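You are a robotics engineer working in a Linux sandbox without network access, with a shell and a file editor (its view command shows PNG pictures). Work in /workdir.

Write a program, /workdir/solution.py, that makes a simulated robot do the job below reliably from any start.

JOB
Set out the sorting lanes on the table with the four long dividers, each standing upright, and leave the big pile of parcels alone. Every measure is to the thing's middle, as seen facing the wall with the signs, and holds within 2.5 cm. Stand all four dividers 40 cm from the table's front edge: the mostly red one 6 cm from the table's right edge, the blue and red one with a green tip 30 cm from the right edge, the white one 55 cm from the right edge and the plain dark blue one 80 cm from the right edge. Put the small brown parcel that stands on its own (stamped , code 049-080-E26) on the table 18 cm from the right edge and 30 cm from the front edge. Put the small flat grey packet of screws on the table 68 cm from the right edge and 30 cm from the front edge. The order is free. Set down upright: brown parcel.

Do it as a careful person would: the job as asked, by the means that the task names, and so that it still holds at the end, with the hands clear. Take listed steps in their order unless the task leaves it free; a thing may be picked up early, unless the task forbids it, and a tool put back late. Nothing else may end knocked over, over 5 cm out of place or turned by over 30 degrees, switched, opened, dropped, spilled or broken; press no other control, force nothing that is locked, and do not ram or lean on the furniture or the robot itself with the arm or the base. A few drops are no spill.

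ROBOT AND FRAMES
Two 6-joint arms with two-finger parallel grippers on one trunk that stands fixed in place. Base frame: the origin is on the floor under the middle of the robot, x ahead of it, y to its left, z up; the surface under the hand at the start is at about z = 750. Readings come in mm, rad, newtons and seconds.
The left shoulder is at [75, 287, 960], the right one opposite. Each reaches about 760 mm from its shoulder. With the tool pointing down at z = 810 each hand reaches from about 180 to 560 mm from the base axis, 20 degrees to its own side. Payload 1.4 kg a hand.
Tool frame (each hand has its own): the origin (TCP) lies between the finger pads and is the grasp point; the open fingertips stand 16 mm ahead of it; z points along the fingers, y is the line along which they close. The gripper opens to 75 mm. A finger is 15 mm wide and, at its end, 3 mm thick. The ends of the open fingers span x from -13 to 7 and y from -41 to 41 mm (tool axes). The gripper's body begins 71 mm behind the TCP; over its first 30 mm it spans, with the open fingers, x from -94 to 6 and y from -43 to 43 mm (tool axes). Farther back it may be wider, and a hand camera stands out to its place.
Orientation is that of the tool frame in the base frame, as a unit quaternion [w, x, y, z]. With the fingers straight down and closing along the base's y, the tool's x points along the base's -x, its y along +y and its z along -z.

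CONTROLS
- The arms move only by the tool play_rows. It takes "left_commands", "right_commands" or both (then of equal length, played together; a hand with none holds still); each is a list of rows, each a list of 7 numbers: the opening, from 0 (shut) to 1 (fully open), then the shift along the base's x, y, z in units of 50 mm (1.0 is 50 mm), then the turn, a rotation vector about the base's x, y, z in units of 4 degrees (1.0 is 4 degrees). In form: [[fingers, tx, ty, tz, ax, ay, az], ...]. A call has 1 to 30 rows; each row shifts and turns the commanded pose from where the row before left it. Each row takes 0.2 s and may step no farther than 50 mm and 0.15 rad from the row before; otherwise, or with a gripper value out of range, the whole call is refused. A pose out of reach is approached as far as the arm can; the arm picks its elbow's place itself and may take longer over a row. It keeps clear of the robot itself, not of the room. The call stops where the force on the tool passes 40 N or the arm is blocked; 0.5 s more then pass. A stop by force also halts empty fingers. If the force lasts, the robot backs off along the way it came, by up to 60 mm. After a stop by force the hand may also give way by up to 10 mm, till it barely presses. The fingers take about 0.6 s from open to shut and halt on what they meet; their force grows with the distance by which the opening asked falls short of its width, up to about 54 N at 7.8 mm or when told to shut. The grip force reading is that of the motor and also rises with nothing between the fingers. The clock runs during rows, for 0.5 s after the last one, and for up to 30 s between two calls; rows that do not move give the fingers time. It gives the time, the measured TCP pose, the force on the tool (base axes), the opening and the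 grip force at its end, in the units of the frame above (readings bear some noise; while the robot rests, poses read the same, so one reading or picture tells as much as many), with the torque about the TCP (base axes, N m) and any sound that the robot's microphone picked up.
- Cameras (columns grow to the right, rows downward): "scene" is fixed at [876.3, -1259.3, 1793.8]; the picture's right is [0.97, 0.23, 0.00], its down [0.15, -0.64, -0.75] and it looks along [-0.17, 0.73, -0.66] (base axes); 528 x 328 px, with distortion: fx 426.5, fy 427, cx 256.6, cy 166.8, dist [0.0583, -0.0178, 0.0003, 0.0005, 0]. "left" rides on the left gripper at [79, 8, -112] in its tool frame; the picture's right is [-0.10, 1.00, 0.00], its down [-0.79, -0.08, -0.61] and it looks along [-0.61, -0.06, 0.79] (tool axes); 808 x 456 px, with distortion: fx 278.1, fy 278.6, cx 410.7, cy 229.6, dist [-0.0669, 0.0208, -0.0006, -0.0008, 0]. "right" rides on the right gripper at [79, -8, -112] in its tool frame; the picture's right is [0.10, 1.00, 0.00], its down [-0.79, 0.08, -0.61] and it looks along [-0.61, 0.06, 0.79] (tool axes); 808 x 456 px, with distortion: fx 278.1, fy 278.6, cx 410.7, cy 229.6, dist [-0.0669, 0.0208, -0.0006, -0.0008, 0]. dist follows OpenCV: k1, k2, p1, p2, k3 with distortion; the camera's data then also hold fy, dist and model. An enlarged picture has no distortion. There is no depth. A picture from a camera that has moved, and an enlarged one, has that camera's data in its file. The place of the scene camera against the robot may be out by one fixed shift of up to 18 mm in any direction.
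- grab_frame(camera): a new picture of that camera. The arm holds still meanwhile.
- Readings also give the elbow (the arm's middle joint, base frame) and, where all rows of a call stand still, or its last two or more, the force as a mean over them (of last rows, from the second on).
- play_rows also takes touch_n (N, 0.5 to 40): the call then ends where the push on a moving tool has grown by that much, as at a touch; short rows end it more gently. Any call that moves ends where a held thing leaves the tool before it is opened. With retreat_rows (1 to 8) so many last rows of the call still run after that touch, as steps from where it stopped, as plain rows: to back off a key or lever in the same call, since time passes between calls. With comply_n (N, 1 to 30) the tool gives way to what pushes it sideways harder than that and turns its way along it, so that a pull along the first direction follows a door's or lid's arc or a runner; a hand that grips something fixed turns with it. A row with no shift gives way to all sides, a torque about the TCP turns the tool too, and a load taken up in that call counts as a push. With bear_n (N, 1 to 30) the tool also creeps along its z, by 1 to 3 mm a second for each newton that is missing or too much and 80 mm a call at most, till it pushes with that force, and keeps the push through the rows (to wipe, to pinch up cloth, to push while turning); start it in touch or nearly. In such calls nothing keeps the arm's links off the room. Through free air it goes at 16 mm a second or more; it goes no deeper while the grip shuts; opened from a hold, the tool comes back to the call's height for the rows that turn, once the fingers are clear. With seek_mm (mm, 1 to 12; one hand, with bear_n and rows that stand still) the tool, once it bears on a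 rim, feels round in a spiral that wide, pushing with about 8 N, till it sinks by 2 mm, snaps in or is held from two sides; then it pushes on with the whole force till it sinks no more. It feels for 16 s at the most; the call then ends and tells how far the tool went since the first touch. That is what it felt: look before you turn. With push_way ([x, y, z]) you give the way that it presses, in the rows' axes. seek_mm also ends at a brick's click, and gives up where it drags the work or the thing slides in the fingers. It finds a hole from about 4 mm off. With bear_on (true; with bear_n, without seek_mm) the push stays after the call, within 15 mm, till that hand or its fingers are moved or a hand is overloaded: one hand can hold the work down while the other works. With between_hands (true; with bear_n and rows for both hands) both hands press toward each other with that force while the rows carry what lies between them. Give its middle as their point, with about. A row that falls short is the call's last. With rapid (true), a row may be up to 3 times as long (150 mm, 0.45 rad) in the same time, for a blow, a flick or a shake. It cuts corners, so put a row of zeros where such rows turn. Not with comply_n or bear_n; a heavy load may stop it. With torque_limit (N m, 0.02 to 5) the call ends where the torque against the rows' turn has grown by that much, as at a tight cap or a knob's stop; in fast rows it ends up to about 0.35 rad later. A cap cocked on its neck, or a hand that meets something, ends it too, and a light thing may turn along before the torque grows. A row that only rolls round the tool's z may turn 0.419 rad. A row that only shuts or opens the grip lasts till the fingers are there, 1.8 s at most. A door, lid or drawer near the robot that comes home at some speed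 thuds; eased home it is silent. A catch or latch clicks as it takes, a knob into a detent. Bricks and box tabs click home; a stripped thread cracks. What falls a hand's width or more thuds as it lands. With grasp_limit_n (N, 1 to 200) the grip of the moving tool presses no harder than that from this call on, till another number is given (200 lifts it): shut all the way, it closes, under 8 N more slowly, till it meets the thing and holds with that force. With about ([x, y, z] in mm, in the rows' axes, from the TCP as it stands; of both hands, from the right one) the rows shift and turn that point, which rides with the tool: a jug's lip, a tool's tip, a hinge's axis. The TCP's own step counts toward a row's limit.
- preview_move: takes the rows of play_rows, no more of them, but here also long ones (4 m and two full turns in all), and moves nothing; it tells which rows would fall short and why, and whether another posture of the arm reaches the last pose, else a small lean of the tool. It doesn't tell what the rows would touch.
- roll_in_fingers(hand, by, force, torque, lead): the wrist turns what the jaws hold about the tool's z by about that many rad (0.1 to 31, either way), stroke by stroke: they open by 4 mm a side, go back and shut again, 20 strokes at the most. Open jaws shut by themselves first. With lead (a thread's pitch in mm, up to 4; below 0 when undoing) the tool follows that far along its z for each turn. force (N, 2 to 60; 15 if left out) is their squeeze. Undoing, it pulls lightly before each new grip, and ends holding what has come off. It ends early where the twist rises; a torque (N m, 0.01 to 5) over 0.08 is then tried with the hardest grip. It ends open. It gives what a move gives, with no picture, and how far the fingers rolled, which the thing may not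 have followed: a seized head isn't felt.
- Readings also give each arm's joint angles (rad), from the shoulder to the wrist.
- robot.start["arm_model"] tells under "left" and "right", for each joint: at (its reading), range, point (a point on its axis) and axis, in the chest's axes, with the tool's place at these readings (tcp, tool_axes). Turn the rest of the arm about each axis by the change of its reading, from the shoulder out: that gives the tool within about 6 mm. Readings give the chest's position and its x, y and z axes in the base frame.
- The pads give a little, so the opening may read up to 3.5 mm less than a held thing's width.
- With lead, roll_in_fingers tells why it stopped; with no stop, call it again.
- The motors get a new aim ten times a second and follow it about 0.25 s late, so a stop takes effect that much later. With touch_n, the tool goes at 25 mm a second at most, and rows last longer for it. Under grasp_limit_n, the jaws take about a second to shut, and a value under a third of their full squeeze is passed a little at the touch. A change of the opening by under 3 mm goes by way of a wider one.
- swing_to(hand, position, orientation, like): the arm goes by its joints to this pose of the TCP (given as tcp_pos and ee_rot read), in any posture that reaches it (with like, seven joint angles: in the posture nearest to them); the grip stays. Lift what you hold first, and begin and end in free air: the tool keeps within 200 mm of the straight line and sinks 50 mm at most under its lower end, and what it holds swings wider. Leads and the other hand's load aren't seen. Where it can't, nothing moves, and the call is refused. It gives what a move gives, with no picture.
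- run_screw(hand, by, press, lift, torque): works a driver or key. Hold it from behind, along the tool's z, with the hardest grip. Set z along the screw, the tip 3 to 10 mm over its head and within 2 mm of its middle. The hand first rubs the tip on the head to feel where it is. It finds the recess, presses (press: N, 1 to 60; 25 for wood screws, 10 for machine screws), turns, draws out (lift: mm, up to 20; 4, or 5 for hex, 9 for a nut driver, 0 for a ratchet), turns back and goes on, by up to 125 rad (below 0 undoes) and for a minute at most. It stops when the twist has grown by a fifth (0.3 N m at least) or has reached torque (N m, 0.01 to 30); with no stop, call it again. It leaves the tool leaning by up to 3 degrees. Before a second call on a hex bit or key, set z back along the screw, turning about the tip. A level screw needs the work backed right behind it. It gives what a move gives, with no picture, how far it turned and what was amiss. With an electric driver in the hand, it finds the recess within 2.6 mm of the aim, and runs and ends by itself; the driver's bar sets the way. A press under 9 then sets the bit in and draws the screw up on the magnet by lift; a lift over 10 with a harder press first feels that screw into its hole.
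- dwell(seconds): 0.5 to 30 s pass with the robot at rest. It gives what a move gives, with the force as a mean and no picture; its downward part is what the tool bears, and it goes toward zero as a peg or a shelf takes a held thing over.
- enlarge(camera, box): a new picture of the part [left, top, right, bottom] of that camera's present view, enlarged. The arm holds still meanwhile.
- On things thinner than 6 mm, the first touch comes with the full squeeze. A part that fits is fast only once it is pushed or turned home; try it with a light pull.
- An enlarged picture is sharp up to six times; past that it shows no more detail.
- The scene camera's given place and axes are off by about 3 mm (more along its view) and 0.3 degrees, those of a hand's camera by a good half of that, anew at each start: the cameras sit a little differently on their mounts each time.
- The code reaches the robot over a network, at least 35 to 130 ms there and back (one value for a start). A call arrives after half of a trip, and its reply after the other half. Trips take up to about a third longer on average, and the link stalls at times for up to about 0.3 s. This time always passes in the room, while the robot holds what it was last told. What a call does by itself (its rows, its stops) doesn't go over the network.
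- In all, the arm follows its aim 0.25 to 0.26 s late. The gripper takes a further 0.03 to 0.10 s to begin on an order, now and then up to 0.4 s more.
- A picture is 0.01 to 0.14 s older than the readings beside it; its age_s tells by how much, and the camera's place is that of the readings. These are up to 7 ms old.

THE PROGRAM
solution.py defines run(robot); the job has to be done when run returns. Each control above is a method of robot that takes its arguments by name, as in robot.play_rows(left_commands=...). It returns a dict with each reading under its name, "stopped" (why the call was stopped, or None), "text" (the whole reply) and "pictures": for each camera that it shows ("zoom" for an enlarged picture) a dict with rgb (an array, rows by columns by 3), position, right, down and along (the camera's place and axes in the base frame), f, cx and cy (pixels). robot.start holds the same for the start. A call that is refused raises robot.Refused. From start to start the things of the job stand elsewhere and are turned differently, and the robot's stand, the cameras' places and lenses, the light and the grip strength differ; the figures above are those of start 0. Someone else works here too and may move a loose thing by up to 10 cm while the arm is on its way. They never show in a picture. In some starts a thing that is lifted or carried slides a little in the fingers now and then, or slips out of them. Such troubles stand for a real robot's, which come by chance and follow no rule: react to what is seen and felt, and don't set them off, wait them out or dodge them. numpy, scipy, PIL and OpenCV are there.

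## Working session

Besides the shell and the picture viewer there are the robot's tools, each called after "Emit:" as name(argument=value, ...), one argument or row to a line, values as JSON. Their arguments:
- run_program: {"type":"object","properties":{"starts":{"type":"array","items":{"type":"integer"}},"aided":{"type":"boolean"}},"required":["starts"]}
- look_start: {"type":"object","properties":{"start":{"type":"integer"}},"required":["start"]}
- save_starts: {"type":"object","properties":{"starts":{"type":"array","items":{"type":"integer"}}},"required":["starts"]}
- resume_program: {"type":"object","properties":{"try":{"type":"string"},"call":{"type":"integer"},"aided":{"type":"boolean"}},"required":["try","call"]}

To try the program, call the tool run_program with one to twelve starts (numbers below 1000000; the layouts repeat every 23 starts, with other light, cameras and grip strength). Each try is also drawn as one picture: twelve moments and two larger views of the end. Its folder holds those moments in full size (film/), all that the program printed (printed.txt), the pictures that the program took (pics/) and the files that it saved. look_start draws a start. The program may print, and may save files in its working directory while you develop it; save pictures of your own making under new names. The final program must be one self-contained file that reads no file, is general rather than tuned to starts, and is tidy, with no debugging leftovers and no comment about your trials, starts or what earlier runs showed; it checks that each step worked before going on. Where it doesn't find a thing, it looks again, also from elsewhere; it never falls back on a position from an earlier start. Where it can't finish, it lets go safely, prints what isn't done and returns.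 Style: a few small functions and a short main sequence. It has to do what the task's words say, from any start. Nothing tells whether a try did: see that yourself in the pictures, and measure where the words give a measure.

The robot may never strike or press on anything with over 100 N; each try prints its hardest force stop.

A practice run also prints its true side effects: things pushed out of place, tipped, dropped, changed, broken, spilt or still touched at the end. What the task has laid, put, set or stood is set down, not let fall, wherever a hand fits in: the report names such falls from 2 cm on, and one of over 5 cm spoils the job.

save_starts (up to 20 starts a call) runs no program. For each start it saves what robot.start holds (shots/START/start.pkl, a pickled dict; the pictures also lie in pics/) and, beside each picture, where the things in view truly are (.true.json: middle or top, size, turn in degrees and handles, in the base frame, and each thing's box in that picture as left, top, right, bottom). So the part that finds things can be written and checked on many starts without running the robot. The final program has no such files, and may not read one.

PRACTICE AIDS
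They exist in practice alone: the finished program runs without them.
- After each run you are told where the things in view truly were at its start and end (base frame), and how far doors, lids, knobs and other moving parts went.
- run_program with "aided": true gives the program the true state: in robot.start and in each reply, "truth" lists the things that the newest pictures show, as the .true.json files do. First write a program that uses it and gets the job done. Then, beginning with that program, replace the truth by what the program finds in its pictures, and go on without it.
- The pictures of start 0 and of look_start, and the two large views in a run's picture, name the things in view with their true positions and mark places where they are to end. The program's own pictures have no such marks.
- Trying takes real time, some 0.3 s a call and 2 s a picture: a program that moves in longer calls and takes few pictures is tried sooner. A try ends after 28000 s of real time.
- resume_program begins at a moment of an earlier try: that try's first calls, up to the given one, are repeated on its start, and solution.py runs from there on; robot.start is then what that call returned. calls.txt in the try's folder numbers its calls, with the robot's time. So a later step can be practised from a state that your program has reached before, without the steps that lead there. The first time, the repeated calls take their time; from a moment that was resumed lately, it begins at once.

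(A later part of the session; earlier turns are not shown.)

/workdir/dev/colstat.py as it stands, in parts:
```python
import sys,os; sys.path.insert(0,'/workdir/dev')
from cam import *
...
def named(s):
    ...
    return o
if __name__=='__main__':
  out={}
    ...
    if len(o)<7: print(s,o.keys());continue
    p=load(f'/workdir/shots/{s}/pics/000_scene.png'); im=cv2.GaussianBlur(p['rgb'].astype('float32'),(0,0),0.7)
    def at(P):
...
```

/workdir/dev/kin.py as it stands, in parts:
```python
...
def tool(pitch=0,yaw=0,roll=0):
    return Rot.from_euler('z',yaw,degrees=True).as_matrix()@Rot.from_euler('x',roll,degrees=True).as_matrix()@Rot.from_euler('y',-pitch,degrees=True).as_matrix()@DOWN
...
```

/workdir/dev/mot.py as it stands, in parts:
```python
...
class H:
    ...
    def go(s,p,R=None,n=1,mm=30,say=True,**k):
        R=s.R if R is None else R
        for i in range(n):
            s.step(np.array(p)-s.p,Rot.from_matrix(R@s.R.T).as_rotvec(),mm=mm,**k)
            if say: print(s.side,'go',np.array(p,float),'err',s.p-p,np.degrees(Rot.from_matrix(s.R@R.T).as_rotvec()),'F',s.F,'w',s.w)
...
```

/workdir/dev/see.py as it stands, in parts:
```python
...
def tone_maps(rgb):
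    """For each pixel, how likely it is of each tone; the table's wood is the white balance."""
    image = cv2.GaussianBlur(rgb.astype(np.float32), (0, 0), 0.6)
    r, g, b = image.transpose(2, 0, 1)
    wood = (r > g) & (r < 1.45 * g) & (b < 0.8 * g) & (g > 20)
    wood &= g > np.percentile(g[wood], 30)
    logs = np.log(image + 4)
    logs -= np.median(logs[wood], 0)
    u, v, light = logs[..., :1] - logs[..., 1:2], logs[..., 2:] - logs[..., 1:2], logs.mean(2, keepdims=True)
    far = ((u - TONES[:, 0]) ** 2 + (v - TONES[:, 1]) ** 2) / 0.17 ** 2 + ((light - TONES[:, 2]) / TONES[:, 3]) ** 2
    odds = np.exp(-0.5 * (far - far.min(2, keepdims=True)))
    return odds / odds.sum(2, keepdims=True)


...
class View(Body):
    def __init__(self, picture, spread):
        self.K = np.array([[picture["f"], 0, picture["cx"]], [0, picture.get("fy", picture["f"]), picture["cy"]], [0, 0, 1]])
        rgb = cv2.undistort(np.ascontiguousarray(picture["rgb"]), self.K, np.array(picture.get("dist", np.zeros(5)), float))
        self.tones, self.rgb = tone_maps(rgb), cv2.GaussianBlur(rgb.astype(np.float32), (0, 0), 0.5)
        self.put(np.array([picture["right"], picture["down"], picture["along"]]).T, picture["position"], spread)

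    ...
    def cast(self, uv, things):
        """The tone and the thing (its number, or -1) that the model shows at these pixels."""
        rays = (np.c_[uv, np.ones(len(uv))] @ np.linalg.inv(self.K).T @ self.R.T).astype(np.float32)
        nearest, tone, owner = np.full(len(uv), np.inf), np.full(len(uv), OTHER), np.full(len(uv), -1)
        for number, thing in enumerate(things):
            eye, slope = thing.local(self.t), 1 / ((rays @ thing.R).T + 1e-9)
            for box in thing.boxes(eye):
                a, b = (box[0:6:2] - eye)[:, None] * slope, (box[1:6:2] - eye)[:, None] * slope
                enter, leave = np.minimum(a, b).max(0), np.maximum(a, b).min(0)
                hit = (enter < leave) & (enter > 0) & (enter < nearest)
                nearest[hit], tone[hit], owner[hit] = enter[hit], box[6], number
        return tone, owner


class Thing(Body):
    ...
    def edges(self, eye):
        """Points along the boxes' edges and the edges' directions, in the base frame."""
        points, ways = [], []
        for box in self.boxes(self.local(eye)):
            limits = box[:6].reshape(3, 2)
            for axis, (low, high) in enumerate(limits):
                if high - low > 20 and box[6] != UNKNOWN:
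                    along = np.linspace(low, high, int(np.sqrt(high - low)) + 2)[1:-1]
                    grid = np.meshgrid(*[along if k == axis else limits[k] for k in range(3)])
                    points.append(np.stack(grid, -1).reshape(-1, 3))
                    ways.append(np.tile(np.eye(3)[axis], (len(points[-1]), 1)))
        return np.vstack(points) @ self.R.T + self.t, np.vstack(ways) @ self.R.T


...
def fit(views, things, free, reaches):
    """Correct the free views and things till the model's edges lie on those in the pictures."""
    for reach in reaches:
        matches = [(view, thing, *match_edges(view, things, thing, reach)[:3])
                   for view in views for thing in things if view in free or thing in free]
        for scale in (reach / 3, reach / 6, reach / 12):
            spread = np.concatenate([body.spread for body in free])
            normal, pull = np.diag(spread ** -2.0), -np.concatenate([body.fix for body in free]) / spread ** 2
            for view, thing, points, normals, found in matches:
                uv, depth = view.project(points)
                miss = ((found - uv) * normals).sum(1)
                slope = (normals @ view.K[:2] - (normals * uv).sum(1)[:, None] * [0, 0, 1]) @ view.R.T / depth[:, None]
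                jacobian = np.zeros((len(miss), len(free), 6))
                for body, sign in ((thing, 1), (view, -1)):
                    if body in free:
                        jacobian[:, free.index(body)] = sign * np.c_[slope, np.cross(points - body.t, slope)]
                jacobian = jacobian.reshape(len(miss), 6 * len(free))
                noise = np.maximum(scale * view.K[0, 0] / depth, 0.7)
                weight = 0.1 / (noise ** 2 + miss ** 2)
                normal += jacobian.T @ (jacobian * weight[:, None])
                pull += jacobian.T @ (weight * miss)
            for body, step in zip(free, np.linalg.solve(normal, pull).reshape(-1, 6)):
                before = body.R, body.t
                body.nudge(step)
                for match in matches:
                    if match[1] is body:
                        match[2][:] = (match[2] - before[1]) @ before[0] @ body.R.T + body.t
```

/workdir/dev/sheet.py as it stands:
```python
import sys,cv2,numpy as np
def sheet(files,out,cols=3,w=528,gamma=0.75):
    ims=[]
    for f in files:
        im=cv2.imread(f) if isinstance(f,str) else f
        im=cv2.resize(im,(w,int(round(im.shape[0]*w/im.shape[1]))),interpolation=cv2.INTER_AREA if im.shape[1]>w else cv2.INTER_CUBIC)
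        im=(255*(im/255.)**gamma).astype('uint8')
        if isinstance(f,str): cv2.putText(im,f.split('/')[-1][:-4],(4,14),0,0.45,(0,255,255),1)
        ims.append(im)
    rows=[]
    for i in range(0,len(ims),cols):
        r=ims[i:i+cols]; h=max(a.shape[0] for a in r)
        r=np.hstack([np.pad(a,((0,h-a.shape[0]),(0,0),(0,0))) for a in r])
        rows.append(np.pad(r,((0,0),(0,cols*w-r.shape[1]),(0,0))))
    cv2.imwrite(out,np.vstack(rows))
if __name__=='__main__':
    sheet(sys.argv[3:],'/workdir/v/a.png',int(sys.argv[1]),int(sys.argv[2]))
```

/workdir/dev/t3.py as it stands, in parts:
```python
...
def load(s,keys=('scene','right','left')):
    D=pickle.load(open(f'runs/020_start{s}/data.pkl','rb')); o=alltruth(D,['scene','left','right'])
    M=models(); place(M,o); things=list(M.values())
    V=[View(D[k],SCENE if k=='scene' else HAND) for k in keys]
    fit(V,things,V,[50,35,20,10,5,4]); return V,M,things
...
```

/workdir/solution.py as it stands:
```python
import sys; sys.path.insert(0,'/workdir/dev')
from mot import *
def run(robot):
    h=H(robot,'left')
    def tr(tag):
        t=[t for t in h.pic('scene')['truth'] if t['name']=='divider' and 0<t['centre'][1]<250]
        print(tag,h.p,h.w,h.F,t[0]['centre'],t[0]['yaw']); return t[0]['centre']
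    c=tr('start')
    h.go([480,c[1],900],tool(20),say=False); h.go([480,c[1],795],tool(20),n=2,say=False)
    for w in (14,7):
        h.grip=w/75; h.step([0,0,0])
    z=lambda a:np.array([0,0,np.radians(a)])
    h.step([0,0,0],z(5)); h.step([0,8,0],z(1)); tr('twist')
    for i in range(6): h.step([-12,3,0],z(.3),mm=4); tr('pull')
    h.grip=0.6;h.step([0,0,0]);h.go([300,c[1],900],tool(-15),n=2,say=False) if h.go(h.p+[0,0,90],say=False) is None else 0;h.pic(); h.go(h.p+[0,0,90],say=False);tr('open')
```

View /workdir/v/a.png

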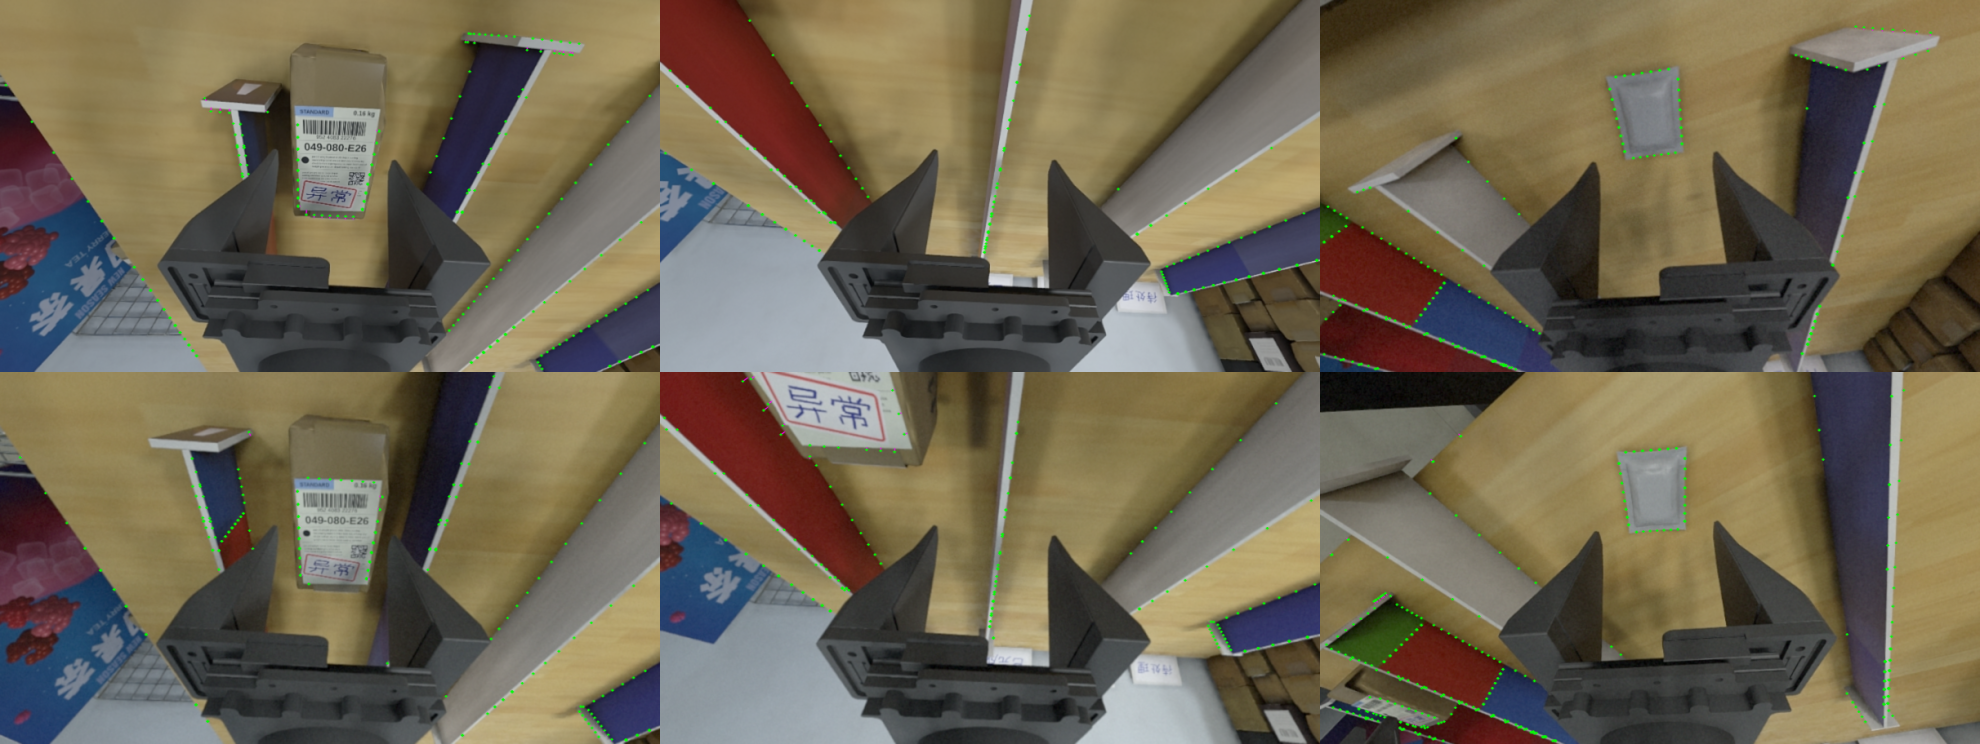

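```bash
cd /workdir; cp dev/see.py dev/see_old.py; cat > dev/p1.py <<'E'
import cv2
import numpy as np
from scipy.spatial.transform import Rotation

TABLE_Z = 750.0
WOOD, RED, BLUE, GREEN, WHITE, DARK, BROWN, OTHER, UNKNOWN = range(9)
# Per tone, against the table's wood: log red/green, log blue/green, log brightness and its spread.
TONES = np.array([(0, 0, -0.1, 0.45), (1.1, 0.3, -1.1, 0.6), (-0.22, 1.15, -0.8, 0.6),
                  (-0.65, -0.9, -1.0, 0.6), (-0.14, 0.45, 0.2, 0.45), (-0.18, 0.52, -1.3, 0.45),
                  (0.11, -0.05, -1.15, 0.35)], np.float32)
BLOOM = 0.25
GRID_STEP, GRID_PAD = 10, 40
GRID = np.stack(np.meshgrid(np.arange(0, 1100, GRID_STEP), np.arange(-750, 750, GRID_STEP), indexing="ij"), -1)
# How far a fit may correct a pose: three shifts (mm) and three turns (rad).
SCENE_SPREAD = (10, 10, 10, 0.005, 0.005, 0.005)
HAND_SPREAD = (5, 5, 4, 0.05, 0.05, 0.05)
FLAT_SPREAD = (40, 40, 1e-3, 1e-6, 1e-6, 0.2)
LOOSE_SPREAD = (40, 40, 20, 0.1, 0.1, 0.2)
COARSE, FINE = (50, 35, 20, 10, 5), (10, 5, 3)


def turn(roll=0.0, pitch=0.0, yaw=0.0):
    return Rotation.from_euler("xyz", [roll, pitch, yaw], degrees=True).as_matrix()


def tone_maps(rgb):
    """For each pixel, how likely it is of each tone; the table's wood is the white balance."""
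    image = cv2.GaussianBlur(rgb.astype(np.float32), (0, 0), 0.6)
    r, g, b = image.transpose(2, 0, 1)
    wood = (r > g) & (r < 1.45 * g) & (b < 0.8 * g) & (g > 20)
    wood &= g > np.percentile(g[wood], 30)
    logs = np.log(image + 4)
    logs -= np.median(logs[wood], 0)
    u, v, light = logs[..., :1] - logs[..., 1:2], logs[..., 2:] - logs[..., 1:2], logs.mean(2, keepdims=True)
    far = ((u - TONES[:, 0]) ** 2 + (v - TONES[:, 1]) ** 2) / 0.17 ** 2 + ((light - TONES[:, 2]) / TONES[:, 3]) ** 2
    odds = np.exp(-0.5 * (far - far.min(2, keepdims=True)))
    return odds / odds.sum(2, keepdims=True)


def sample(image, uv):
    return cv2.remap(image, np.clip(uv, -9, 9999).astype(np.float32), None, cv2.INTER_LINEAR)


def entry(box, eye, slope):
    """How far along each ray it enters the box; infinite where it misses."""
    a, b = (box[0:6:2] - eye)[:, None] * slope, (box[1:6:2] - eye)[:, None] * slope
    enter, leave = np.minimum(a, b).max(0), np.maximum(a, b).min(0)
    return np.where((enter <= leave) & (leave > 0), enter, np.inf)


class Body:
    """A pose (R, t) that a fit may correct by about `spread`."""

    def put(self, R, t, spread=FLAT_SPREAD):
        self.R, self.t, self.spread, self.fix = R, np.array(t, float), np.array(spread, float), np.zeros(6)
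        return self

    def nudge(self, step):
        self.R, self.t = Rotation.from_rotvec(step[3:]).as_matrix() @ self.R, self.t + step[:3]
        self.fix = self.fix + step


class View(Body):
    """One picture, undistorted and sorted into tones, with its camera's pose."""

    def __init__(self, picture, spread):
        self.K = np.array([[picture["f"], 0, picture["cx"]], [0, picture.get("fy", picture["f"]), picture["cy"]], [0, 0, 1]])
        rgb = cv2.undistort(np.ascontiguousarray(picture["rgb"]), self.K, np.array(picture.get("dist", np.zeros(5)), float))
        self.tones, self.rgb = tone_maps(rgb), cv2.GaussianBlur(rgb.astype(np.float32), (0, 0), 0.5)
        self.stride = 2 if spread == SCENE_SPREAD else 5
        self.pixels = np.stack(np.meshgrid(*[np.arange(0, n, self.stride) for n in rgb.shape[1::-1]]), -1)
        self.put(np.array([picture["right"], picture["down"], picture["along"]]).T, picture["position"], spread)

    def project(self, points):
        p = (points - self.t) @ self.R @ self.K.T
        depth = np.maximum(p[..., 2:], 1e-3)
        return p[..., :2] / depth, depth[..., 0]

    def cast(self, uv, things):
        """The tone and the thing (its number, or -1) that the model shows at these pixels."""
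        rays = np.c_[uv, np.ones(len(uv))] @ (self.R @ np.linalg.inv(self.K)).T
        nearest, tone, owner = np.full(len(uv), np.inf), np.full(len(uv), OTHER), np.full(len(uv), -1)
        for number, thing in enumerate(things):
            eye, slope = thing.local(self.t), 1 / (thing.R.T @ rays.T + 1e-9)
            near = np.flatnonzero(entry(thing.hull, eye, slope) < nearest)
            for box in thing.boxes(eye):
                depth = entry(box, eye, slope[:, near])
                hit = depth < nearest[near]
                nearest[near[hit]], tone[near[hit]], owner[near[hit]] = depth[hit], box[6], number
        return tone, owner

    def evidence(self, known):
        """Per pixel and tone, what speaks for that tone and against bare table, where no known thing is."""
        tones = self.tones[::self.stride, ::self.stride]
        shown = self.cast(self.pixels.reshape(-1, 2), known)[0].reshape(tones.shape[:2] + (1,))
        return (tones - tones[..., :1] - tones[..., BROWN:]) * np.isin(shown, (WOOD, OTHER))


class Thing(Body):
    """Boxes (x from, to, y from, to, z from, to, tone) about its middle. The faces are what a search looks for."""

    def __init__(self, name, faces, trim=(), mirrored=False):
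        self.name, self.faces, self.parts, self.mirrored = name, np.array(faces), np.array([*faces, *trim], float), mirrored
        self.hull = np.c_[self.parts[:, 0:6:2].min(0), self.parts[:, 1:6:2].max(0)].ravel()
        self.found = False

    def local(self, points):
        return (points - self.t) @ self.R

    def boxes(self, eye):
        if self.mirrored and eye[1] > 0:
            return self.parts[:, [1, 0, 2, 3, 4, 5, 6]] * [-1, -1, 1, 1, 1, 1, 1]
        return self.parts

    def marks(self):
        """Points spread over the faces, with their tones."""
        for face in self.faces:
            spans = [np.linspace(low, high, 2 * int(np.sqrt(high - low) / 2.5) + 1)[1::2] if high - low > 20 else [(low + high) / 2]
                     for low, high in face[:6].reshape(3, 2)]
            for point in np.stack(np.meshgrid(*spans), -1).reshape(-1, 3):
                yield point, int(face[6])

    def edges(self, eye):
        """Points along the boxes' edges and the edges' directions, in the base frame."""
        points, ways = [np.zeros((0, 3))], [np.zeros((0, 3))]
        for box in self.boxes(self.local(eye)):
            limits = box[:6].reshape(3, 2)
            for axis, (low, high) in enumerate(limits):
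                if high - low > 20 and box[6] != UNKNOWN:
                    along = np.linspace(low, high, int(np.sqrt(high - low)) + 2)[1:-1]
                    grid = np.meshgrid(*[along if k == axis else limits[k] for k in range(3)])
                    points.append(np.stack(grid, -1).reshape(-1, 3))
                    ways.append(np.tile(np.eye(3)[axis], (len(points[-1]), 1)))
        return np.vstack(points) @ self.R.T + self.t, np.vstack(ways) @ self.R.T


def divider(name, *bands):
    """A board between two end plates. Its bands (end, tone) run left to right on either face."""
    starts = [-360] + [end for end, _ in bands]
    faces = [(start, end, -2.5, 2.5, -37.3, 33.5, tone) for start, (end, tone) in zip(starts, bands)]
    trim = [(-360, 360, -2.5, 2.5, 33.5, 34, WHITE)]
    for side in (-1, 1):
        trim += [(side * 363 - 3, side * 363 + 3, -21, 21, -36, 36, WHITE),
                 (side * 366 - 0.1, side * 366 + 0.1, -20, 20, -35, 35, UNKNOWN)]
    return Thing(name, faces, trim, mirrored=True)


def match_edges(view, things, thing, reach):
    """Where the picture shows the thing's edges within `reach` mm: model points, image normals, pixels."""
    points, ways = thing.edges(view.t)
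    uv, depth = view.project(points)
    along = view.project(points + ways)[0] - uv
    normals = along[:, ::-1] * [1, -1] / (np.linalg.norm(along, axis=1, keepdims=True) + 1e-9)
    keep = (depth > 40) & (uv > 3).all(1) & (uv < np.array(view.tones.shape[1::-1]) - 4).all(1)
    points, uv, depth, normals = points[keep], uv[keep], depth[keep], normals[keep]
    tones, owners = (part.reshape(2, -1) for part in view.cast(np.r_[uv - 0.5 * normals, uv + 0.5 * normals], things))
    tones[tones == BROWN] = WOOD
    keep = (tones[0] != tones[1]) & (tones != UNKNOWN).all(0) & (owners == things.index(thing)).any(0)
    points, uv, depth, normals, tones = points[keep], uv[keep], depth[keep], normals[keep], tones[:, keep]
    if not len(points):
        return points, normals, uv
    reach = np.clip(reach * view.K[0, 0] / depth, 2.5, 45)[:, None]
    steps = np.arange(-int(reach.max()) - 3, int(reach.max()) + 4)
    seen = sample(view.tones, uv[:, None] + steps[:, None] * normals[:, None])
    seen[..., WOOD] += seen[..., BROWN]
    sides = [np.take_along_axis(seen, np.minimum(tone, BROWN)[:, None, None], 2)[..., 0] for tone in tones]
    for k in (0, 1):
        sides[k] = np.where((tones[k] == OTHER)[:, None], seen[..., :DARK].sum(2) - sides[1 - k], sides[k])
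    rise = cv2.filter2D(sides[1] - sides[0], -1, np.array([[-0.4, -0.6, 0, 0.6, 0.4]], np.float32))
    best = np.where(np.abs(steps) <= reach, rise - 0.3 * np.abs(steps) / reach, -9).argmax(1)
    good = rise[np.arange(len(best)), best] > 1.1
    uv = uv + steps[best, None] * normals
    fine = np.arange(-2.5, 2.6, 0.5)
    colours = sample(view.rgb, uv[:, None] + fine[:, None] * normals[:, None])
    change = ((colours[:, 2:] - colours[:, :-2]) * (colours[:, -3:-2] - colours[:, 2:3])).sum(2)
    weights = np.maximum(change - 0.6 * change.max(1, keepdims=True), 1e-6)
    bloom = BLOOM * np.diff((tones == WHITE) * 1.0, axis=0)[0]
    uv = uv + (weights @ fine[1:-1] / weights.sum(1) + bloom)[:, None] * normals
    return points[good], normals[good], uv[good]


def fit(views, things, free, reaches):
    """Correct the free views and things till the model's edges lie on those in the pictures."""
    for reach in reaches:
        matches = [(view, thing, *match_edges(view, things, thing, reach))
                   for view in views for thing in things if view in free or thing in free]
        matches = [(view, thing, thing.local(points), normals, found) for view, thing, points, normals, found in matches]
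        for scale in (reach / 3, reach / 6, reach / 12):
            spread = np.concatenate([body.spread for body in free])
            normal, pull = np.diag(spread ** -2.0), -np.concatenate([body.fix for body in free]) / spread ** 2
            for view, thing, points, normals, found in matches:
                points = points @ thing.R.T + thing.t
                uv, depth = view.project(points)
                miss = ((found - uv) * normals).sum(1)
                slope = (normals @ view.K[:2] - (normals * uv).sum(1)[:, None] * [0, 0, 1]) @ view.R.T / depth[:, None]
                jacobian = np.zeros((len(miss), len(free), 6))
                for body, sign in ((thing, 1), (view, -1)):
                    if body in free:
                        jacobian[:, free.index(body)] = sign * np.c_[slope, np.cross(points - body.t, slope)]
                jacobian = jacobian.reshape(len(miss), 6 * len(free))
                weight = 0.1 / (np.maximum(scale * view.K[0, 0] / depth, 0.7) ** 2 + miss ** 2)
                normal += jacobian.T @ (jacobian * weight[:, None])
                pull += jacobian.T @ (weight * miss)
            for body, step in zip(free, np.linalg.solve(normal, pull).reshape(-1, 6)):
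                body.nudge(step)


def support(views, others, thing):
    """How many sampled pixels show the thing where it is put, and how many show what would be behind it."""
    hits = misses = 0.0
    for view in views:
        uv = view.pixels.reshape(-1, 2)
        uv = uv[view.cast(uv, [thing])[1] == 0]
        shown, behind = view.cast(uv, others + [thing])[0], view.cast(uv, others)[0]
        tones = np.pad(view.tones[uv[:, 1], uv[:, 0]], ((0, 0), (0, 2)))
        tones[:, WOOD] += tones[:, BROWN] * (shown != BROWN)
        telling = np.flatnonzero((shown != behind) & (shown != UNKNOWN) & (shown != WOOD) & (behind < OTHER))
        hits, misses = hits + tones[telling, shown[telling]].sum(), misses + tones[telling, behind[telling]].sum()
    return hits, misses


def on_grid(view, image, z):
    return sample(image, view.project(np.dstack([GRID, np.full(GRID.shape[:2], z)]))[0] / view.stride)


def search(views, evidence, area, thing, R, z):
    """The place in the area, and the turn about the vertical, where the thing's faces fit the pictures best."""
    marks = [(R @ point, tone) for point, tone in thing.marks()]
    maps = {}
    for level, tone in {(round(point[2]), tone) for point, tone in marks}:
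        seen = sum(on_grid(view, image[..., tone].copy(), z + level) for view, image in zip(views, evidence))
        maps[level, tone] = np.pad((seen - cv2.blur(np.maximum(seen, 0), (17, 17))) * area, GRID_PAD)
    best = (-np.inf,)
    for yaw in range(-180, 180, 3):
        cells = np.round(np.array([point for point, _ in marks]) @ turn(yaw=yaw).T / GRID_STEP).astype(int) + GRID_PAD
        total = sum(maps[round(point[2]), tone][i:i + area.shape[0], j:j + area.shape[1]]
                    for (point, tone), (i, j, _) in zip(marks, cells))
        best = max(best, (total.max(), yaw, *GRID.reshape(-1, 2)[total.argmax()]))
    return turn(yaw=best[1]) @ R, np.array([*best[2:], z], float)


def table_corner(scene, known):
    """The front right corner of the wood that the scene camera sees."""
    tones = scene.tones[::scene.stride, ::scene.stride]
    clear = scene.cast(scene.pixels.reshape(-1, 2), known)[1].reshape(tones.shape[:2]) < 0
    wood = on_grid(scene, (tones[..., WOOD] + tones[..., BROWN] - 0.3) * clear, TABLE_Z)
    return GRID.reshape(-1, 2)[wood[::-1, ::-1].cumsum(0).cumsum(1)[::-1, ::-1].argmax()]
E
cat > dev/t5.py <<'E'
import sys,time,pickle; sys.path.insert(0,'/workdir/dev')
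from p1 import *
from colstat import named, load, S
np.set_printoptions(precision=1,suppress=True,linewidth=170)
def models():
    T=dict(red=divider('red',(284,RED),(360,BLUE)),green=divider('green',(170,BLUE),(308,RED),(360,GREEN)),blue=divider('blue',(360,BLUE)),white=divider('white',(360,WHITE)),
      parcel=Thing('parcel',[(-33,58,-28,28,39,40,WHITE)],[(-65,65,-33,33,-40,38.5,BROWN),(-65,65,-33,33,38.5,39,WOOD)]),packet=Thing('packet',[(-38,38,-28.5,28.5,-1,0,WHITE)]))
    table=Thing('table',[(-2,1200,1,1700,-2.5,-2,WOOD)],[(-1.8,1200,1.2,1700,-40,-2.5,UNKNOWN),(900,1300,-20,1800,-40,1,UNKNOWN),(-20,1300,1200,1800,-40,1,UNKNOWN)])
    plate=Thing('plate',[(-100,170,-440,440,790,860,UNKNOWN)]).put(turn(),[0,0,0])
    return T,table,plate
if __name__=='__main__':
  for s in S:
    o=named(s); v=View(load(f'shots/{s}/pics/000_scene.png'),SCENE_SPREAD); T,table,plate=models()
    t0=time.time()
    c=table_corner(v,[plate]); table.put(turn(),[*c,750])
    tc=np.array(o['parcel']['centre'][:2])-[180,300]
    known=[table,plate]; line=f'{s:3d} tab {c-tc}'
    area=((GRID>c-30)&(GRID<c+[950,1200])).all(2)
    for k,m in T.items():
        ev=[v.evidence(known)]; res=[]
        for R,z in {'parcel':[(turn(),790)],'packet':[(turn(),758)]}.get(k,[(turn(),786),(turn(90),771)]):
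            R,t=search([v],ev,area,m,R,z)
            for flip in ((0,180) if k=='parcel' else (0,)):
                m.put(turn(yaw=flip)@R,t); fit([v],known+[m],[m],(30,15,5)); h,mi=support([v],known,m); res.append((h-mi,h,mi,m.R,m.t))
        b=max(res,key=lambda r:r[0]); m.put(*b[3:]); known.append(m)
        e=np.linalg.norm((m.t-o[k]['centre'])[:2]) if k in o else -1
        line+=f" |{k[:3]} {e:.0f}{'L' if m.R[2,2]<.5 else ''}{'!' if o[k]['tilt']>5 else ''} "+','.join(f'{r[1]:.0f}/{r[2]:.0f}' for r in res)
    print(line,f'{time.time()-t0:.1f}s',flush=True)
E
python3 dev/t5.py
```

```text
  0 tab [   0. -170.] |red 9 782/66,585/218 |gre 9 701/28,297/61 |blu 13 306/12,293/14 |whi 9 639/48,522/28 |par 11 142/29,155/19 |pac 17 29/1 0.8s
  1 tab [-130.  -10.] |red 18 403/64,250/21 |gre 16 550/28,223/17 |blu 56 258/132,3/17 |whi 50 674/26,702/92 |par 575 70/212,69/208 |pac 610 17/1 0.8s
  2 tab [-10.   0.] |red 6 531/51,405/57 |gre 6 560/15,299/84 |blu 6 577/12,1/10 |whi 21L 620/80,668/107 |par 527 81/112,81/135 |pac 550 75/0 0.8s
  3 tab [ 0. 10.] |red 10 559/59,396/26 |gre 9 693/19,340/84 |blu 8 722/13,0/4 |whi 7 892/25,917/375 |par 13 192/21,190/20 |pac 8 111/1 0.9s
  4 tab [  10. -180.] |red 12 316/50,2/5 |gre 13 353/23,152/101 |blu 121L! 65/0,112/0 |whi 119L 258/80,261/67 |par 4 128/12,124/15 |pac 16 23/0 0.8s
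  5 tab [ -20. -170.] |red 10 177/72,2/1 |gre 10 250/20,110/113 |blu 11 57/4,60/17 |whi 11 260/34,257/33 |par 18 93/12,88/13 |pac 14 17/1 0.8s
  6 tab [  0. -30.] |red 7 1279/63,972/710 |gre 10 977/32,437/45 |blu 14 626/9,354/1 |whi 15 794/46,631/27 |par 410 63/119,56/100 |pac 439 90/0 0.9s
  7 tab [  10. -110.] |red 9 586/39,427/328 |gre 10 523/18,236/25 |blu 17 389/15,270/6 |whi 8 513/37,408/17 |par 7 165/10,156/13 |pac 19 20/1 1.0s
  8 tab [-10. -50.] |red 354 129/17,37/50 |gre 580 297/9,255/9 |blu 591 329/86,2/17 |whi 41 477/47,508/110 |par 15 191/9,193/8 |pac 12 41/0 1.0s
  9 tab [   0. -150.] |red 18 783/68,589/125 |gre 18 579/45,253/55 |blu 25 228/8,143/32 |whi 27L 1/2,350/30 |par 350 25/47,25/44 |pac 175 14/1 1.0s
 10 tab [10. 20.] |red 15 562/53,400/16 |gre 13 705/31,322/86 |blu 11 216/6,1/37 |whi 49 734/98,639/340 |par 600 97/201,97/177 |pac 622 39/1 0.8s
 11 tab [  30. -140.] |red 320 108/17,4/6 |gre 594 122/14,102/13 |blu 1197 0/0,0/0 |whi 6 401/28,405/104 |par 10 137/4,130/12 |pac 6 38/1 0.8s
 12 tab [   0. -111.] |red 3! 262/37,277/63 |gre 17 593/20,274/30 |blu 20 369/7,274/10 |whi 20 488/45,402/50 |par 14 211/10,205/15 |pac 13 31/1 0.8s
 13 tab [   0. -150.] |red 10 939/56,705/148 |gre 10 594/40,259/23 |blu 16 304/11,199/9 |whi 38L 1/28,301/39 |par 440 1/68,5/60 |pac 19 12/0 0.8s
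 14 tab [   0. -150.] |red 9 729/51,548/183 |gre 10 589/31,197/17 |blu 10 107/12,111/44 |whi 12 504/67,334/25 |par 8 177/11,166/23 |pac 14 11/2 0.9s
 15 tab [   0. -170.] |red 5 193/73,6/2 |gre 2 258/22,119/68 |blu 10 216/11,191/19 |whi 5 335/25,340/31 |par 3 112/11,110/13 |pac 5 20/1 0.7s
 16 tab [-140.  -10.] |red 11 473/55,286/22 |gre 13 647/31,285/23 |blu 408 212/52,0/3 |whi 50 702/78,718/110 |par 611 87/177,87/186 |pac 579 26/2 0.7s
 17 tab [  0. -20.] |red 16 439/42,336/144 |gre 13 484/21,217/214 |blu 170 108/11,0/11 |whi 34 466/52,7/6 |par 483 78/119,78/120 |pac 545 45/0 0.7s
 18 tab [   0. -140.] |red 9 731/46,532/343 |gre 9 604/22,286/50 |blu 7 371/15,309/3 |whi 9 575/72,483/73 |par 5 232/18,243/8 |pac 8 32/4 0.7s
 19 tab [0. 0.] |red 2 407/65,321/123 |gre 4 392/34,177/218 |blu 948 0/1,0/2 |whi 6L! 288/21,618/8 |par 506 68/129,68/128 |pac 545 26/0 0.7s
 20 tab [-20. -20.] |red 25 445/52,322/27 |gre 20 561/22,263/70 |blu 14 235/16,1/20 |whi 23 612/32,618/253 |par 578 78/159,78/157 |pac 659 16/0 0.8s
 21 tab [-30. -40.] |red 12 685/68,0/1 |gre 14 693/22,318/303 |blu 20 380/8,226/24 |whi 32! 649/13,645/54 |par 445 56/43,54/28 |pac 493 102/0 0.7s
 22 tab [  0. 150.] |red 7 1/1,11/43 |gre 9 947/34,275/97 |blu 177 699/241,528/153 |whi 7 1172/219,1026/191 |par 666 183/8,183/12 |pac 5 118/2 0.9s
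 23 tab [-10. -10.] |red 11 845/77,488/28 |gre 10 1020/31,444/40 |blu 10 808/19,8/19 |whi 43 1187/160,1197/189 |par 562 134/359,133/361 |pac 250 206/1 0.8s
 24 tab [-10. -70.] |red 10 873/69,550/312 |gre 11 746/27,354/38 |blu 17 460/19,287/11 |whi 14 619/51,446/55 |par 16 228/10,228/20 |pac 13 17/1 0.8s
 25 tab [0. 0.] |red 5 634/75,422/28 |gre 4 674/22,338/78 |blu 4 520/13,1/23 |whi 1 718/34,732/223 |par 510 88/210,87/213 |pac 563 19/0 0.8s
 26 tab [0. 0.] |red 13 536/55,333/29 |gre 6 680/15,355/41 |blu 3 919/14,0/3 |whi 3 877/25,861/174 |par 597 143/179,140/180 |pac 617 157/4 0.8s
 27 tab [-10. -10.] |red 8 246/41,188/124 |gre 355L 196/2,315/0 |blu 410! 181/2,136/88 |whi 494L 207/40,207/5 |par 476 55/70,52/70 |pac 510 36/0 0.8s
 28 tab [-10.   0.] |red 2 509/40,356/14 |gre 5 582/25,274/106 |blu 6 226/7,3/48 |whi 32 610/66,13/11 |par 581 91/97,91/96 |pac 614 37/0 0.8s
 29 tab [ 20. -30.] |red 16 1676/63,1040/434 |gre 22 1123/33,377/22 |blu 31 683/6,325/61 |whi 27 757/46,491/46 |par 24 408/65,437/39 |pac 28 39/0 0.9s
 30 tab [-10. -20.] |red 21 603/65,392/17 |gre 18 677/36,319/73 |blu 12 593/19,1/39 |whi 16 830/37,842/198 |par 477 85/171,83/133 |pac 545 36/0 0.9s
 31 tab [  0. -20.] |red 13 351/66,274/47 |gre 11 415/21,192/71 |blu 1007 0/9,4/53 |whi 41 437/66,9/11 |par 500 61/97,59/94 |pac 547 27/1 0.9s
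 32 tab [ 10. -20.] |red 19 751/64,501/18 |gre 18 813/22,386/57 |blu 15 742/6,9/55 |whi 58 904/117,928/182 |par 497 112/264,115/256 |pac 567 36/1 1.0s
 33 tab [-10.  10.] |red 6 577/48,388/15 |gre 7 736/30,341/65 |blu 7 285/7,5/38 |whi 36 772/101,722/259 |par 597 98/192,99/175 |pac 635 38/1 0.9s
 34 tab [-10.  60.] |red 18 0/2,0/2 |gre 15 554/23,260/75 |blu 8 139/9,2/3 |whi 32 614/29,633/302 |par 531 77/113,76/119 |pac 592 32/0 1.0s
 35 tab [  0. -11.] |red 6L! 67/22,200/50 |gre 11 475/23,267/131 |blu 9 372/10,1/4 |whi 39 631/50,650/328 |par 535 105/145,105/141 |pac 757 20/0 1.0s
 36 tab [   0. -290.] |red 254 152/29,97/58 |gre 417 42/51,0/69 |blu 1150 32/18,14/32 |whi 37L 5/0,580/170 |par 481 75/88,69/80 |pac 480 113/1 0.8s
 37 tab [ -10. -120.] |red 18 980/45,724/95 |gre 20 760/28,258/18 |blu 29 218/9,217/27 |whi 27 642/47,417/30 |par 20 221/7,224/20 |pac 26 22/5 0.8s
 38 tab [ -20. -140.] |red 366 63/12,9/19 |gre 429 125/4,108/4 |blu 1150 0/0,0/0 |whi 16 261/26,263/85 |par 22 82/13,86/9 |pac 22 19/0 0.8s
 39 tab [ 0. 20.] |red 18 566/62,350/21 |gre 16 651/26,302/76 |blu 16 573/16,6/13 |whi 40 780/84,784/296 |par 611 102/184,103/186 |pac 622 33/1 0.9s
 40 tab [ 10. 100.] |red 14 8/13,100/126 |gre 10 785/25,391/55 |blu 12 856/9,723/679 |whi 54 898/100,939/175 |par 537 109/203,109/219 |pac 568 24/1 0.9s
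 41 tab [-20.   0.] |red 15 454/59,334/34 |gre 16 437/15,212/89 |blu 1045 0/5,5/19 |whi 26 563/82,9/19 |par 503 66/172,66/174 |pac 558 34/1 0.8s
 42 tab [-10.   0.] |red 8 355/44,270/132 |gre 6 329/20,156/195 |blu 7 159/4,0/1 |whi 9L! 418/7,733/4 |par 507 88/76,88/74 |pac 432 63/0 0.9s
 43 tab [  0. -10.] |red 12 358/37,268/135 |gre 186 152/0,120/138 |blu 999 0/1,2/4 |whi 12 349/10,308/25 |par 554 72/103,71/104 |pac 604 43/0 0.8s
 44 tab [  0. 120.] |red 51L 8/21,0/0 |gre 17 756/22,339/13 |blu 308 357/14,197/245 |whi 42L! 1008/38,1114/99 |par 586 112/242,112/243 |pac 327 61/3 0.8s
 45 tab [10. 20.] |red 16 538/53,390/37 |gre 15 592/23,278/64 |blu 12 546/9,1/8 |whi 12 692/30,677/317 |par 36 109/8,110/6 |pac 18 73/1 0.8s
 50 tab [-10. -10.] |red 13 532/54,369/20 |gre 11 551/23,327/82 |blu 37L! 404/6,450/5 |whi 128 573/86,586/347 |par 498 77/133,76/132 |pac 547 34/0 1.0s
 58 tab [  0. -11.] |red 17! 232/74,201/55 |gre 8 453/19,264/130 |blu 4 290/12,5/19 |whi 40 597/54,643/361 |par 532 103/130,103/130 |pac 437 0/0 1.1s
 65 tab [ -10. -190.] |red 17 766/62,577/151 |gre 22 563/28,240/16 |blu 30 163/8,166/52 |whi 12L! 316/26,304/2 |par 374 33/40,33/44 |pac 395 35/0 0.8s
 67 tab [   0. -110.] |red 8 1212/60,895/409 |gre 10 1079/28,384/20 |blu 12 270/7,206/7 |whi 9L! 35/31,581/9 |par 8 392/61,407/49 |pac 14 43/1 0.8s
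 73 tab [-10. 150.] |red 25L 4/33,0/0 |gre 16 872/30,431/76 |blu 82L! 601/22,700/12 |whi 124 971/68,927/60 |par 534 108/173,109/180 |pac 560 39/1 0.7s
 81 tab [   0. -271.] |red 5L! 563/10,699/52 |gre 8 697/16,305/42 |blu 1088 15/18,10/13 |whi 27L 7/28,416/24 |par 7 243/34,252/29 |pac 6 41/1 0.7s
 88 tab [  0. -20.] |red 21 495/43,385/88 |gre 17 509/20,242/268 |blu 14 233/13,1/2 |whi 10L! 446/3,754/6 |par 25 149/19,150/19 |pac 14 82/1 0.7s
 90 tab [ 10. -10.] |red 8 533/51,354/16 |gre 10 535/14,275/98 |blu 10 267/9,1/10 |whi 9L! 697/29,1057/9 |par 574 98/151,97/156 |pac 605 38/0 0.7s
 96 tab [10.  0.] |red 7 633/68,404/18 |gre 6 717/27,401/75 |blu 71L! 463/24,636/3 |whi 51 740/140,767/275 |par 481 98/111,98/114 |pac 544 45/1 0.8s
104 tab [  0. -31.] |red 3L! 327/41,544/56 |gre 7 812/15,376/160 |blu 5 560/7,453/8 |whi 31L 678/97,625/29 |par 426 56/120,59/121 |pac 451 97/0 0.8s
111 tab [0. 0.] |red 7 452/47,348/186 |gre 8 427/22,0/34 |blu 8 166/11,0/9 |whi 12L! 377/27,729/6 |par 539 79/123,79/125 |pac 528 44/0 0.7s
113 tab [10. 10.] |red 10 545/49,362/14 |gre 12 552/15,281/87 |blu 14 297/8,2/42 |whi 41L! 716/33,1043/67 |par 585 102/158,100/162 |pac 601 39/0 0.8s
119 tab [-10. -20.] |red 20 534/69,403/49 |gre 17 538/19,407/1 |blu 61L! 411/8,540/3 |whi 127 587/69,627/304 |par 473 88/111,84/117 |pac 553 41/0 0.8s
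127 tab [  10. -201.] |red 264! 109/18,79/43 |gre 576 21/6,41/37 |blu 13 62/7,65/36 |whi 37 393/55,335/33 |par 5 161/7,156/14 |pac 7 24/0 0.8s
```

```bash
cd /workdir; cat > dev/viz.py <<'E'
import cv2,numpy as np
PAL=np.array([(90,170,210),(0,0,255),(255,60,0),(0,200,0),(255,255,255),(60,60,60),(20,70,120),(128,0,128),(128,128,0)],np.float32)
def rgb(v,s=1): return cv2.resize((255*(v.rgb[...,::-1]/255.)**.7).astype('uint8'),None,fx=s,fy=s,interpolation=cv2.INTER_CUBIC)
def tones(v,s=1): return cv2.resize((v.tones@PAL[:7]).astype('uint8'),None,fx=s,fy=s,interpolation=cv2.INTER_NEAREST)
def wire(im,v,things,s=1):
    for t in things:
        if not hasattr(t,'R'): continue
        for b in t.boxes(t.local(v.t)):
            if b[6]==8 and t.name!='plate': continue
            L=b[:6].reshape(3,2); V=np.array([[L[0,i],L[1,j],L[2,k]] for i in (0,1) for j in (0,1) for k in (0,1)])@t.R.T+t.t
            for i in range(8):
                for m in (1,2,4):
                    if not i&m:
                        uv,d=v.project(np.linspace(V[i],V[i|m],40)); uv=uv[(d>30)&(np.abs(uv).max(1)<3000)]
                        if len(uv)>1: cv2.polylines(im,[np.round(((uv+.5)*s-.5)*16).astype(np.int32)],False,(0,255,0) if t.name not in('table','plate') else (255,255,0),1,cv2.LINE_AA,4)
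    return im
E
cat > dev/t6.py <<'E'
from t5 import *
from viz import *
from sheet import sheet
ims=[]
for s in map(int,sys.argv[1:]):
    v=View(load(f'shots/{s}/pics/000_scene.png'),SCENE_SPREAD); ims+=[rgb(v),tones(v)]
sheet(ims,'v/a.png',4,480,1)
E
python3 dev/t6.py 1 8 11 19 36 22 13 31
```

```text
(no output)
```

View /workdir/v/a.png

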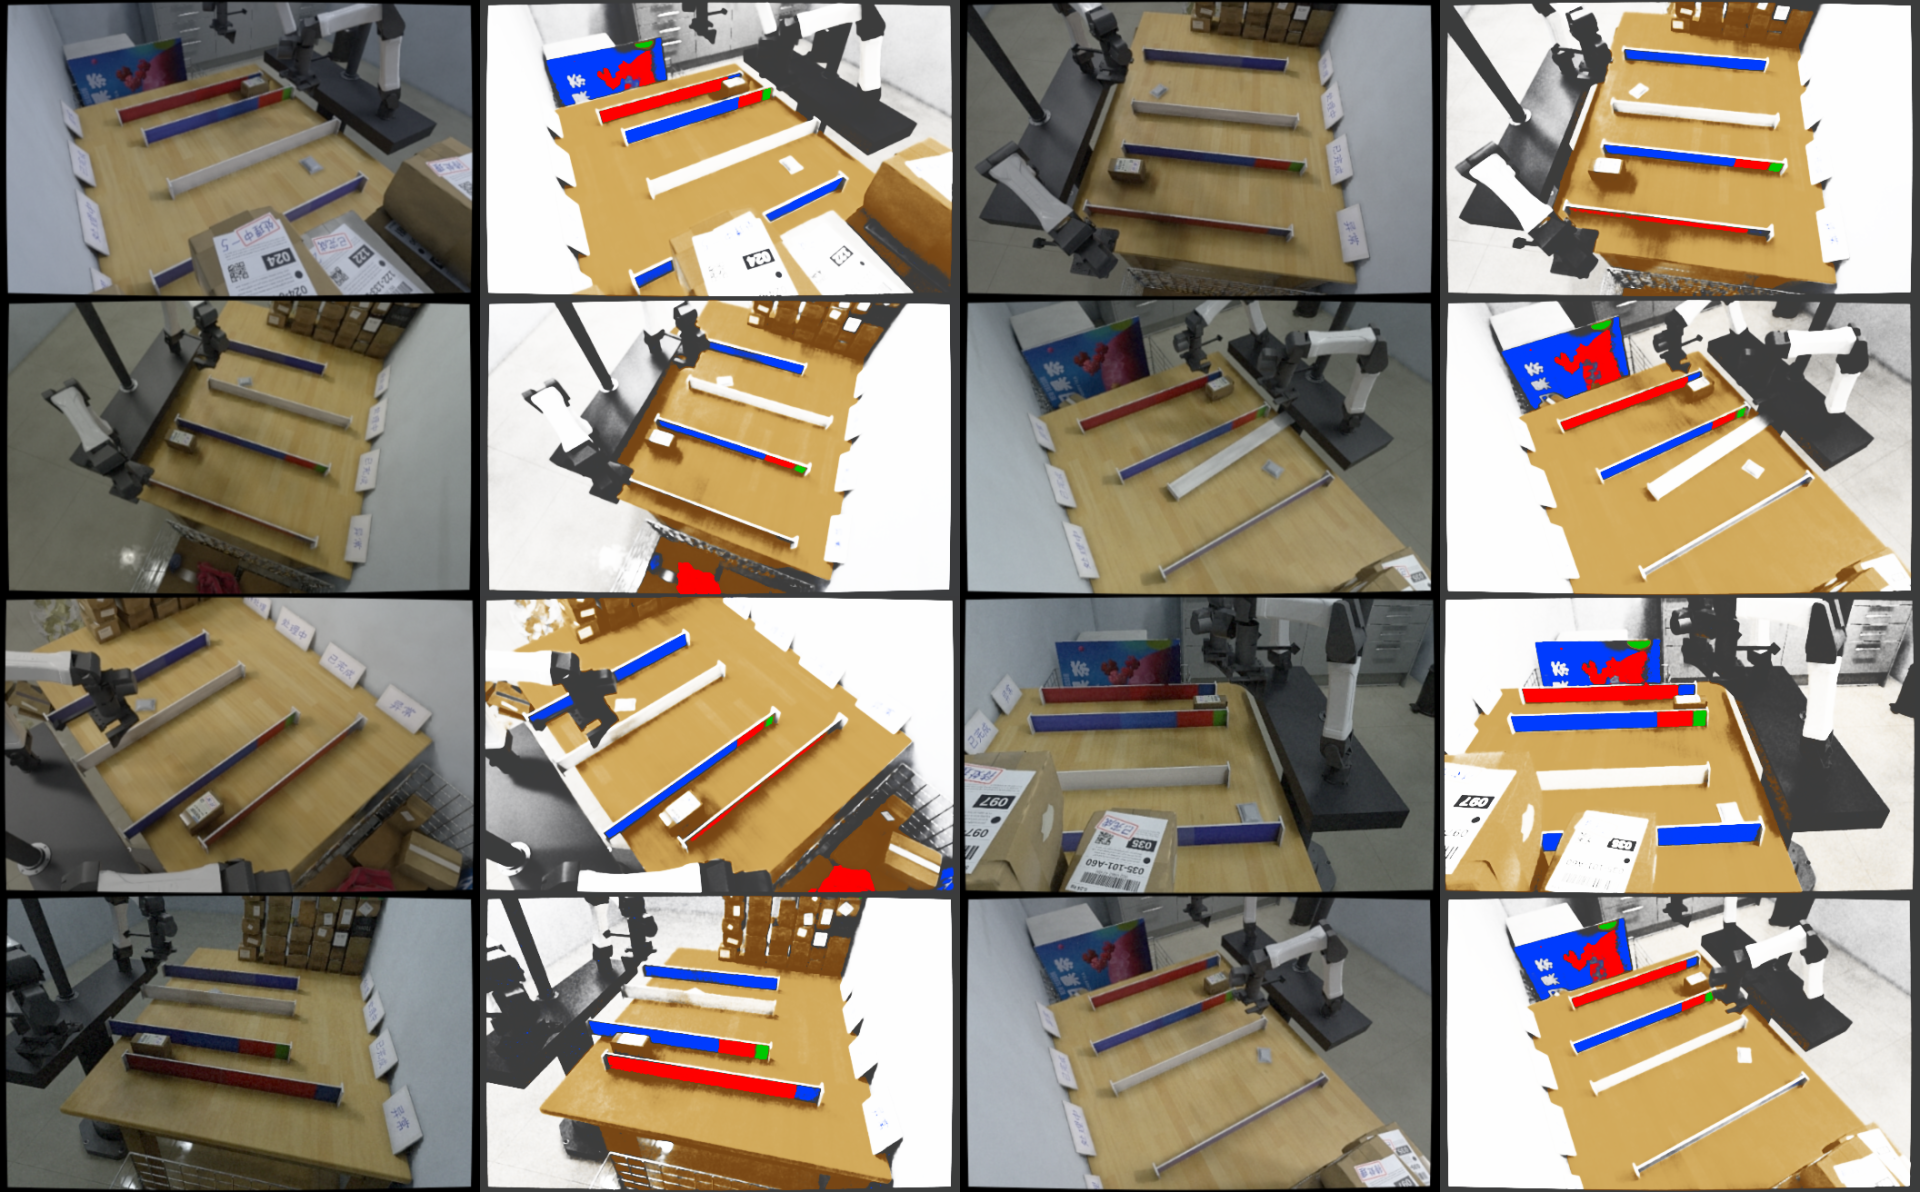

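```bash
cd /workdir; cat > dev/collect2.py <<'E'
import sys; sys.path.insert(0,'/workdir/dev')
from mot import *
def run(robot):
    R=H(robot,'right');L=H(robot,'left'); out={}
    def pic(tag,cam,h=None):
        r=robot.grab_frame(camera=cam); p=r['pictures'][cam]
        out[tag]=dict(p,truth=r['truth'],tcp=None if h is None else (h.p,h.R,h.w)); return out[tag]
    R.go(R.p*[1,1,0]+[0,0,975],say=False); L.go(L.p*[1,1,0]+[0,0,975],say=False)
    R.go([230,-470,975],tool(-15),n=1,say=False); L.go([230,490,975],tool(-15),n=1,say=False)
    pic('redge','right',R); pic('ledge','left',L)
    R.go([270,-260,1010],tool(5),n=1,say=False); L.go([270,260,1010],tool(5),n=1,say=False)
    pic('scene','scene'); pic('right','right',R); pic('left','left',L)
    R.go([430,-150,1020],tool(20),n=1,say=False); L.go([430,330,1020],tool(20),n=1,say=False)
    pic('right2','right',R); pic('left2','left',L)
    pickle.dump(out,open('data.pkl','wb'))
E
cp dev/collect2.py solution.py
```

```text
(no output)
```

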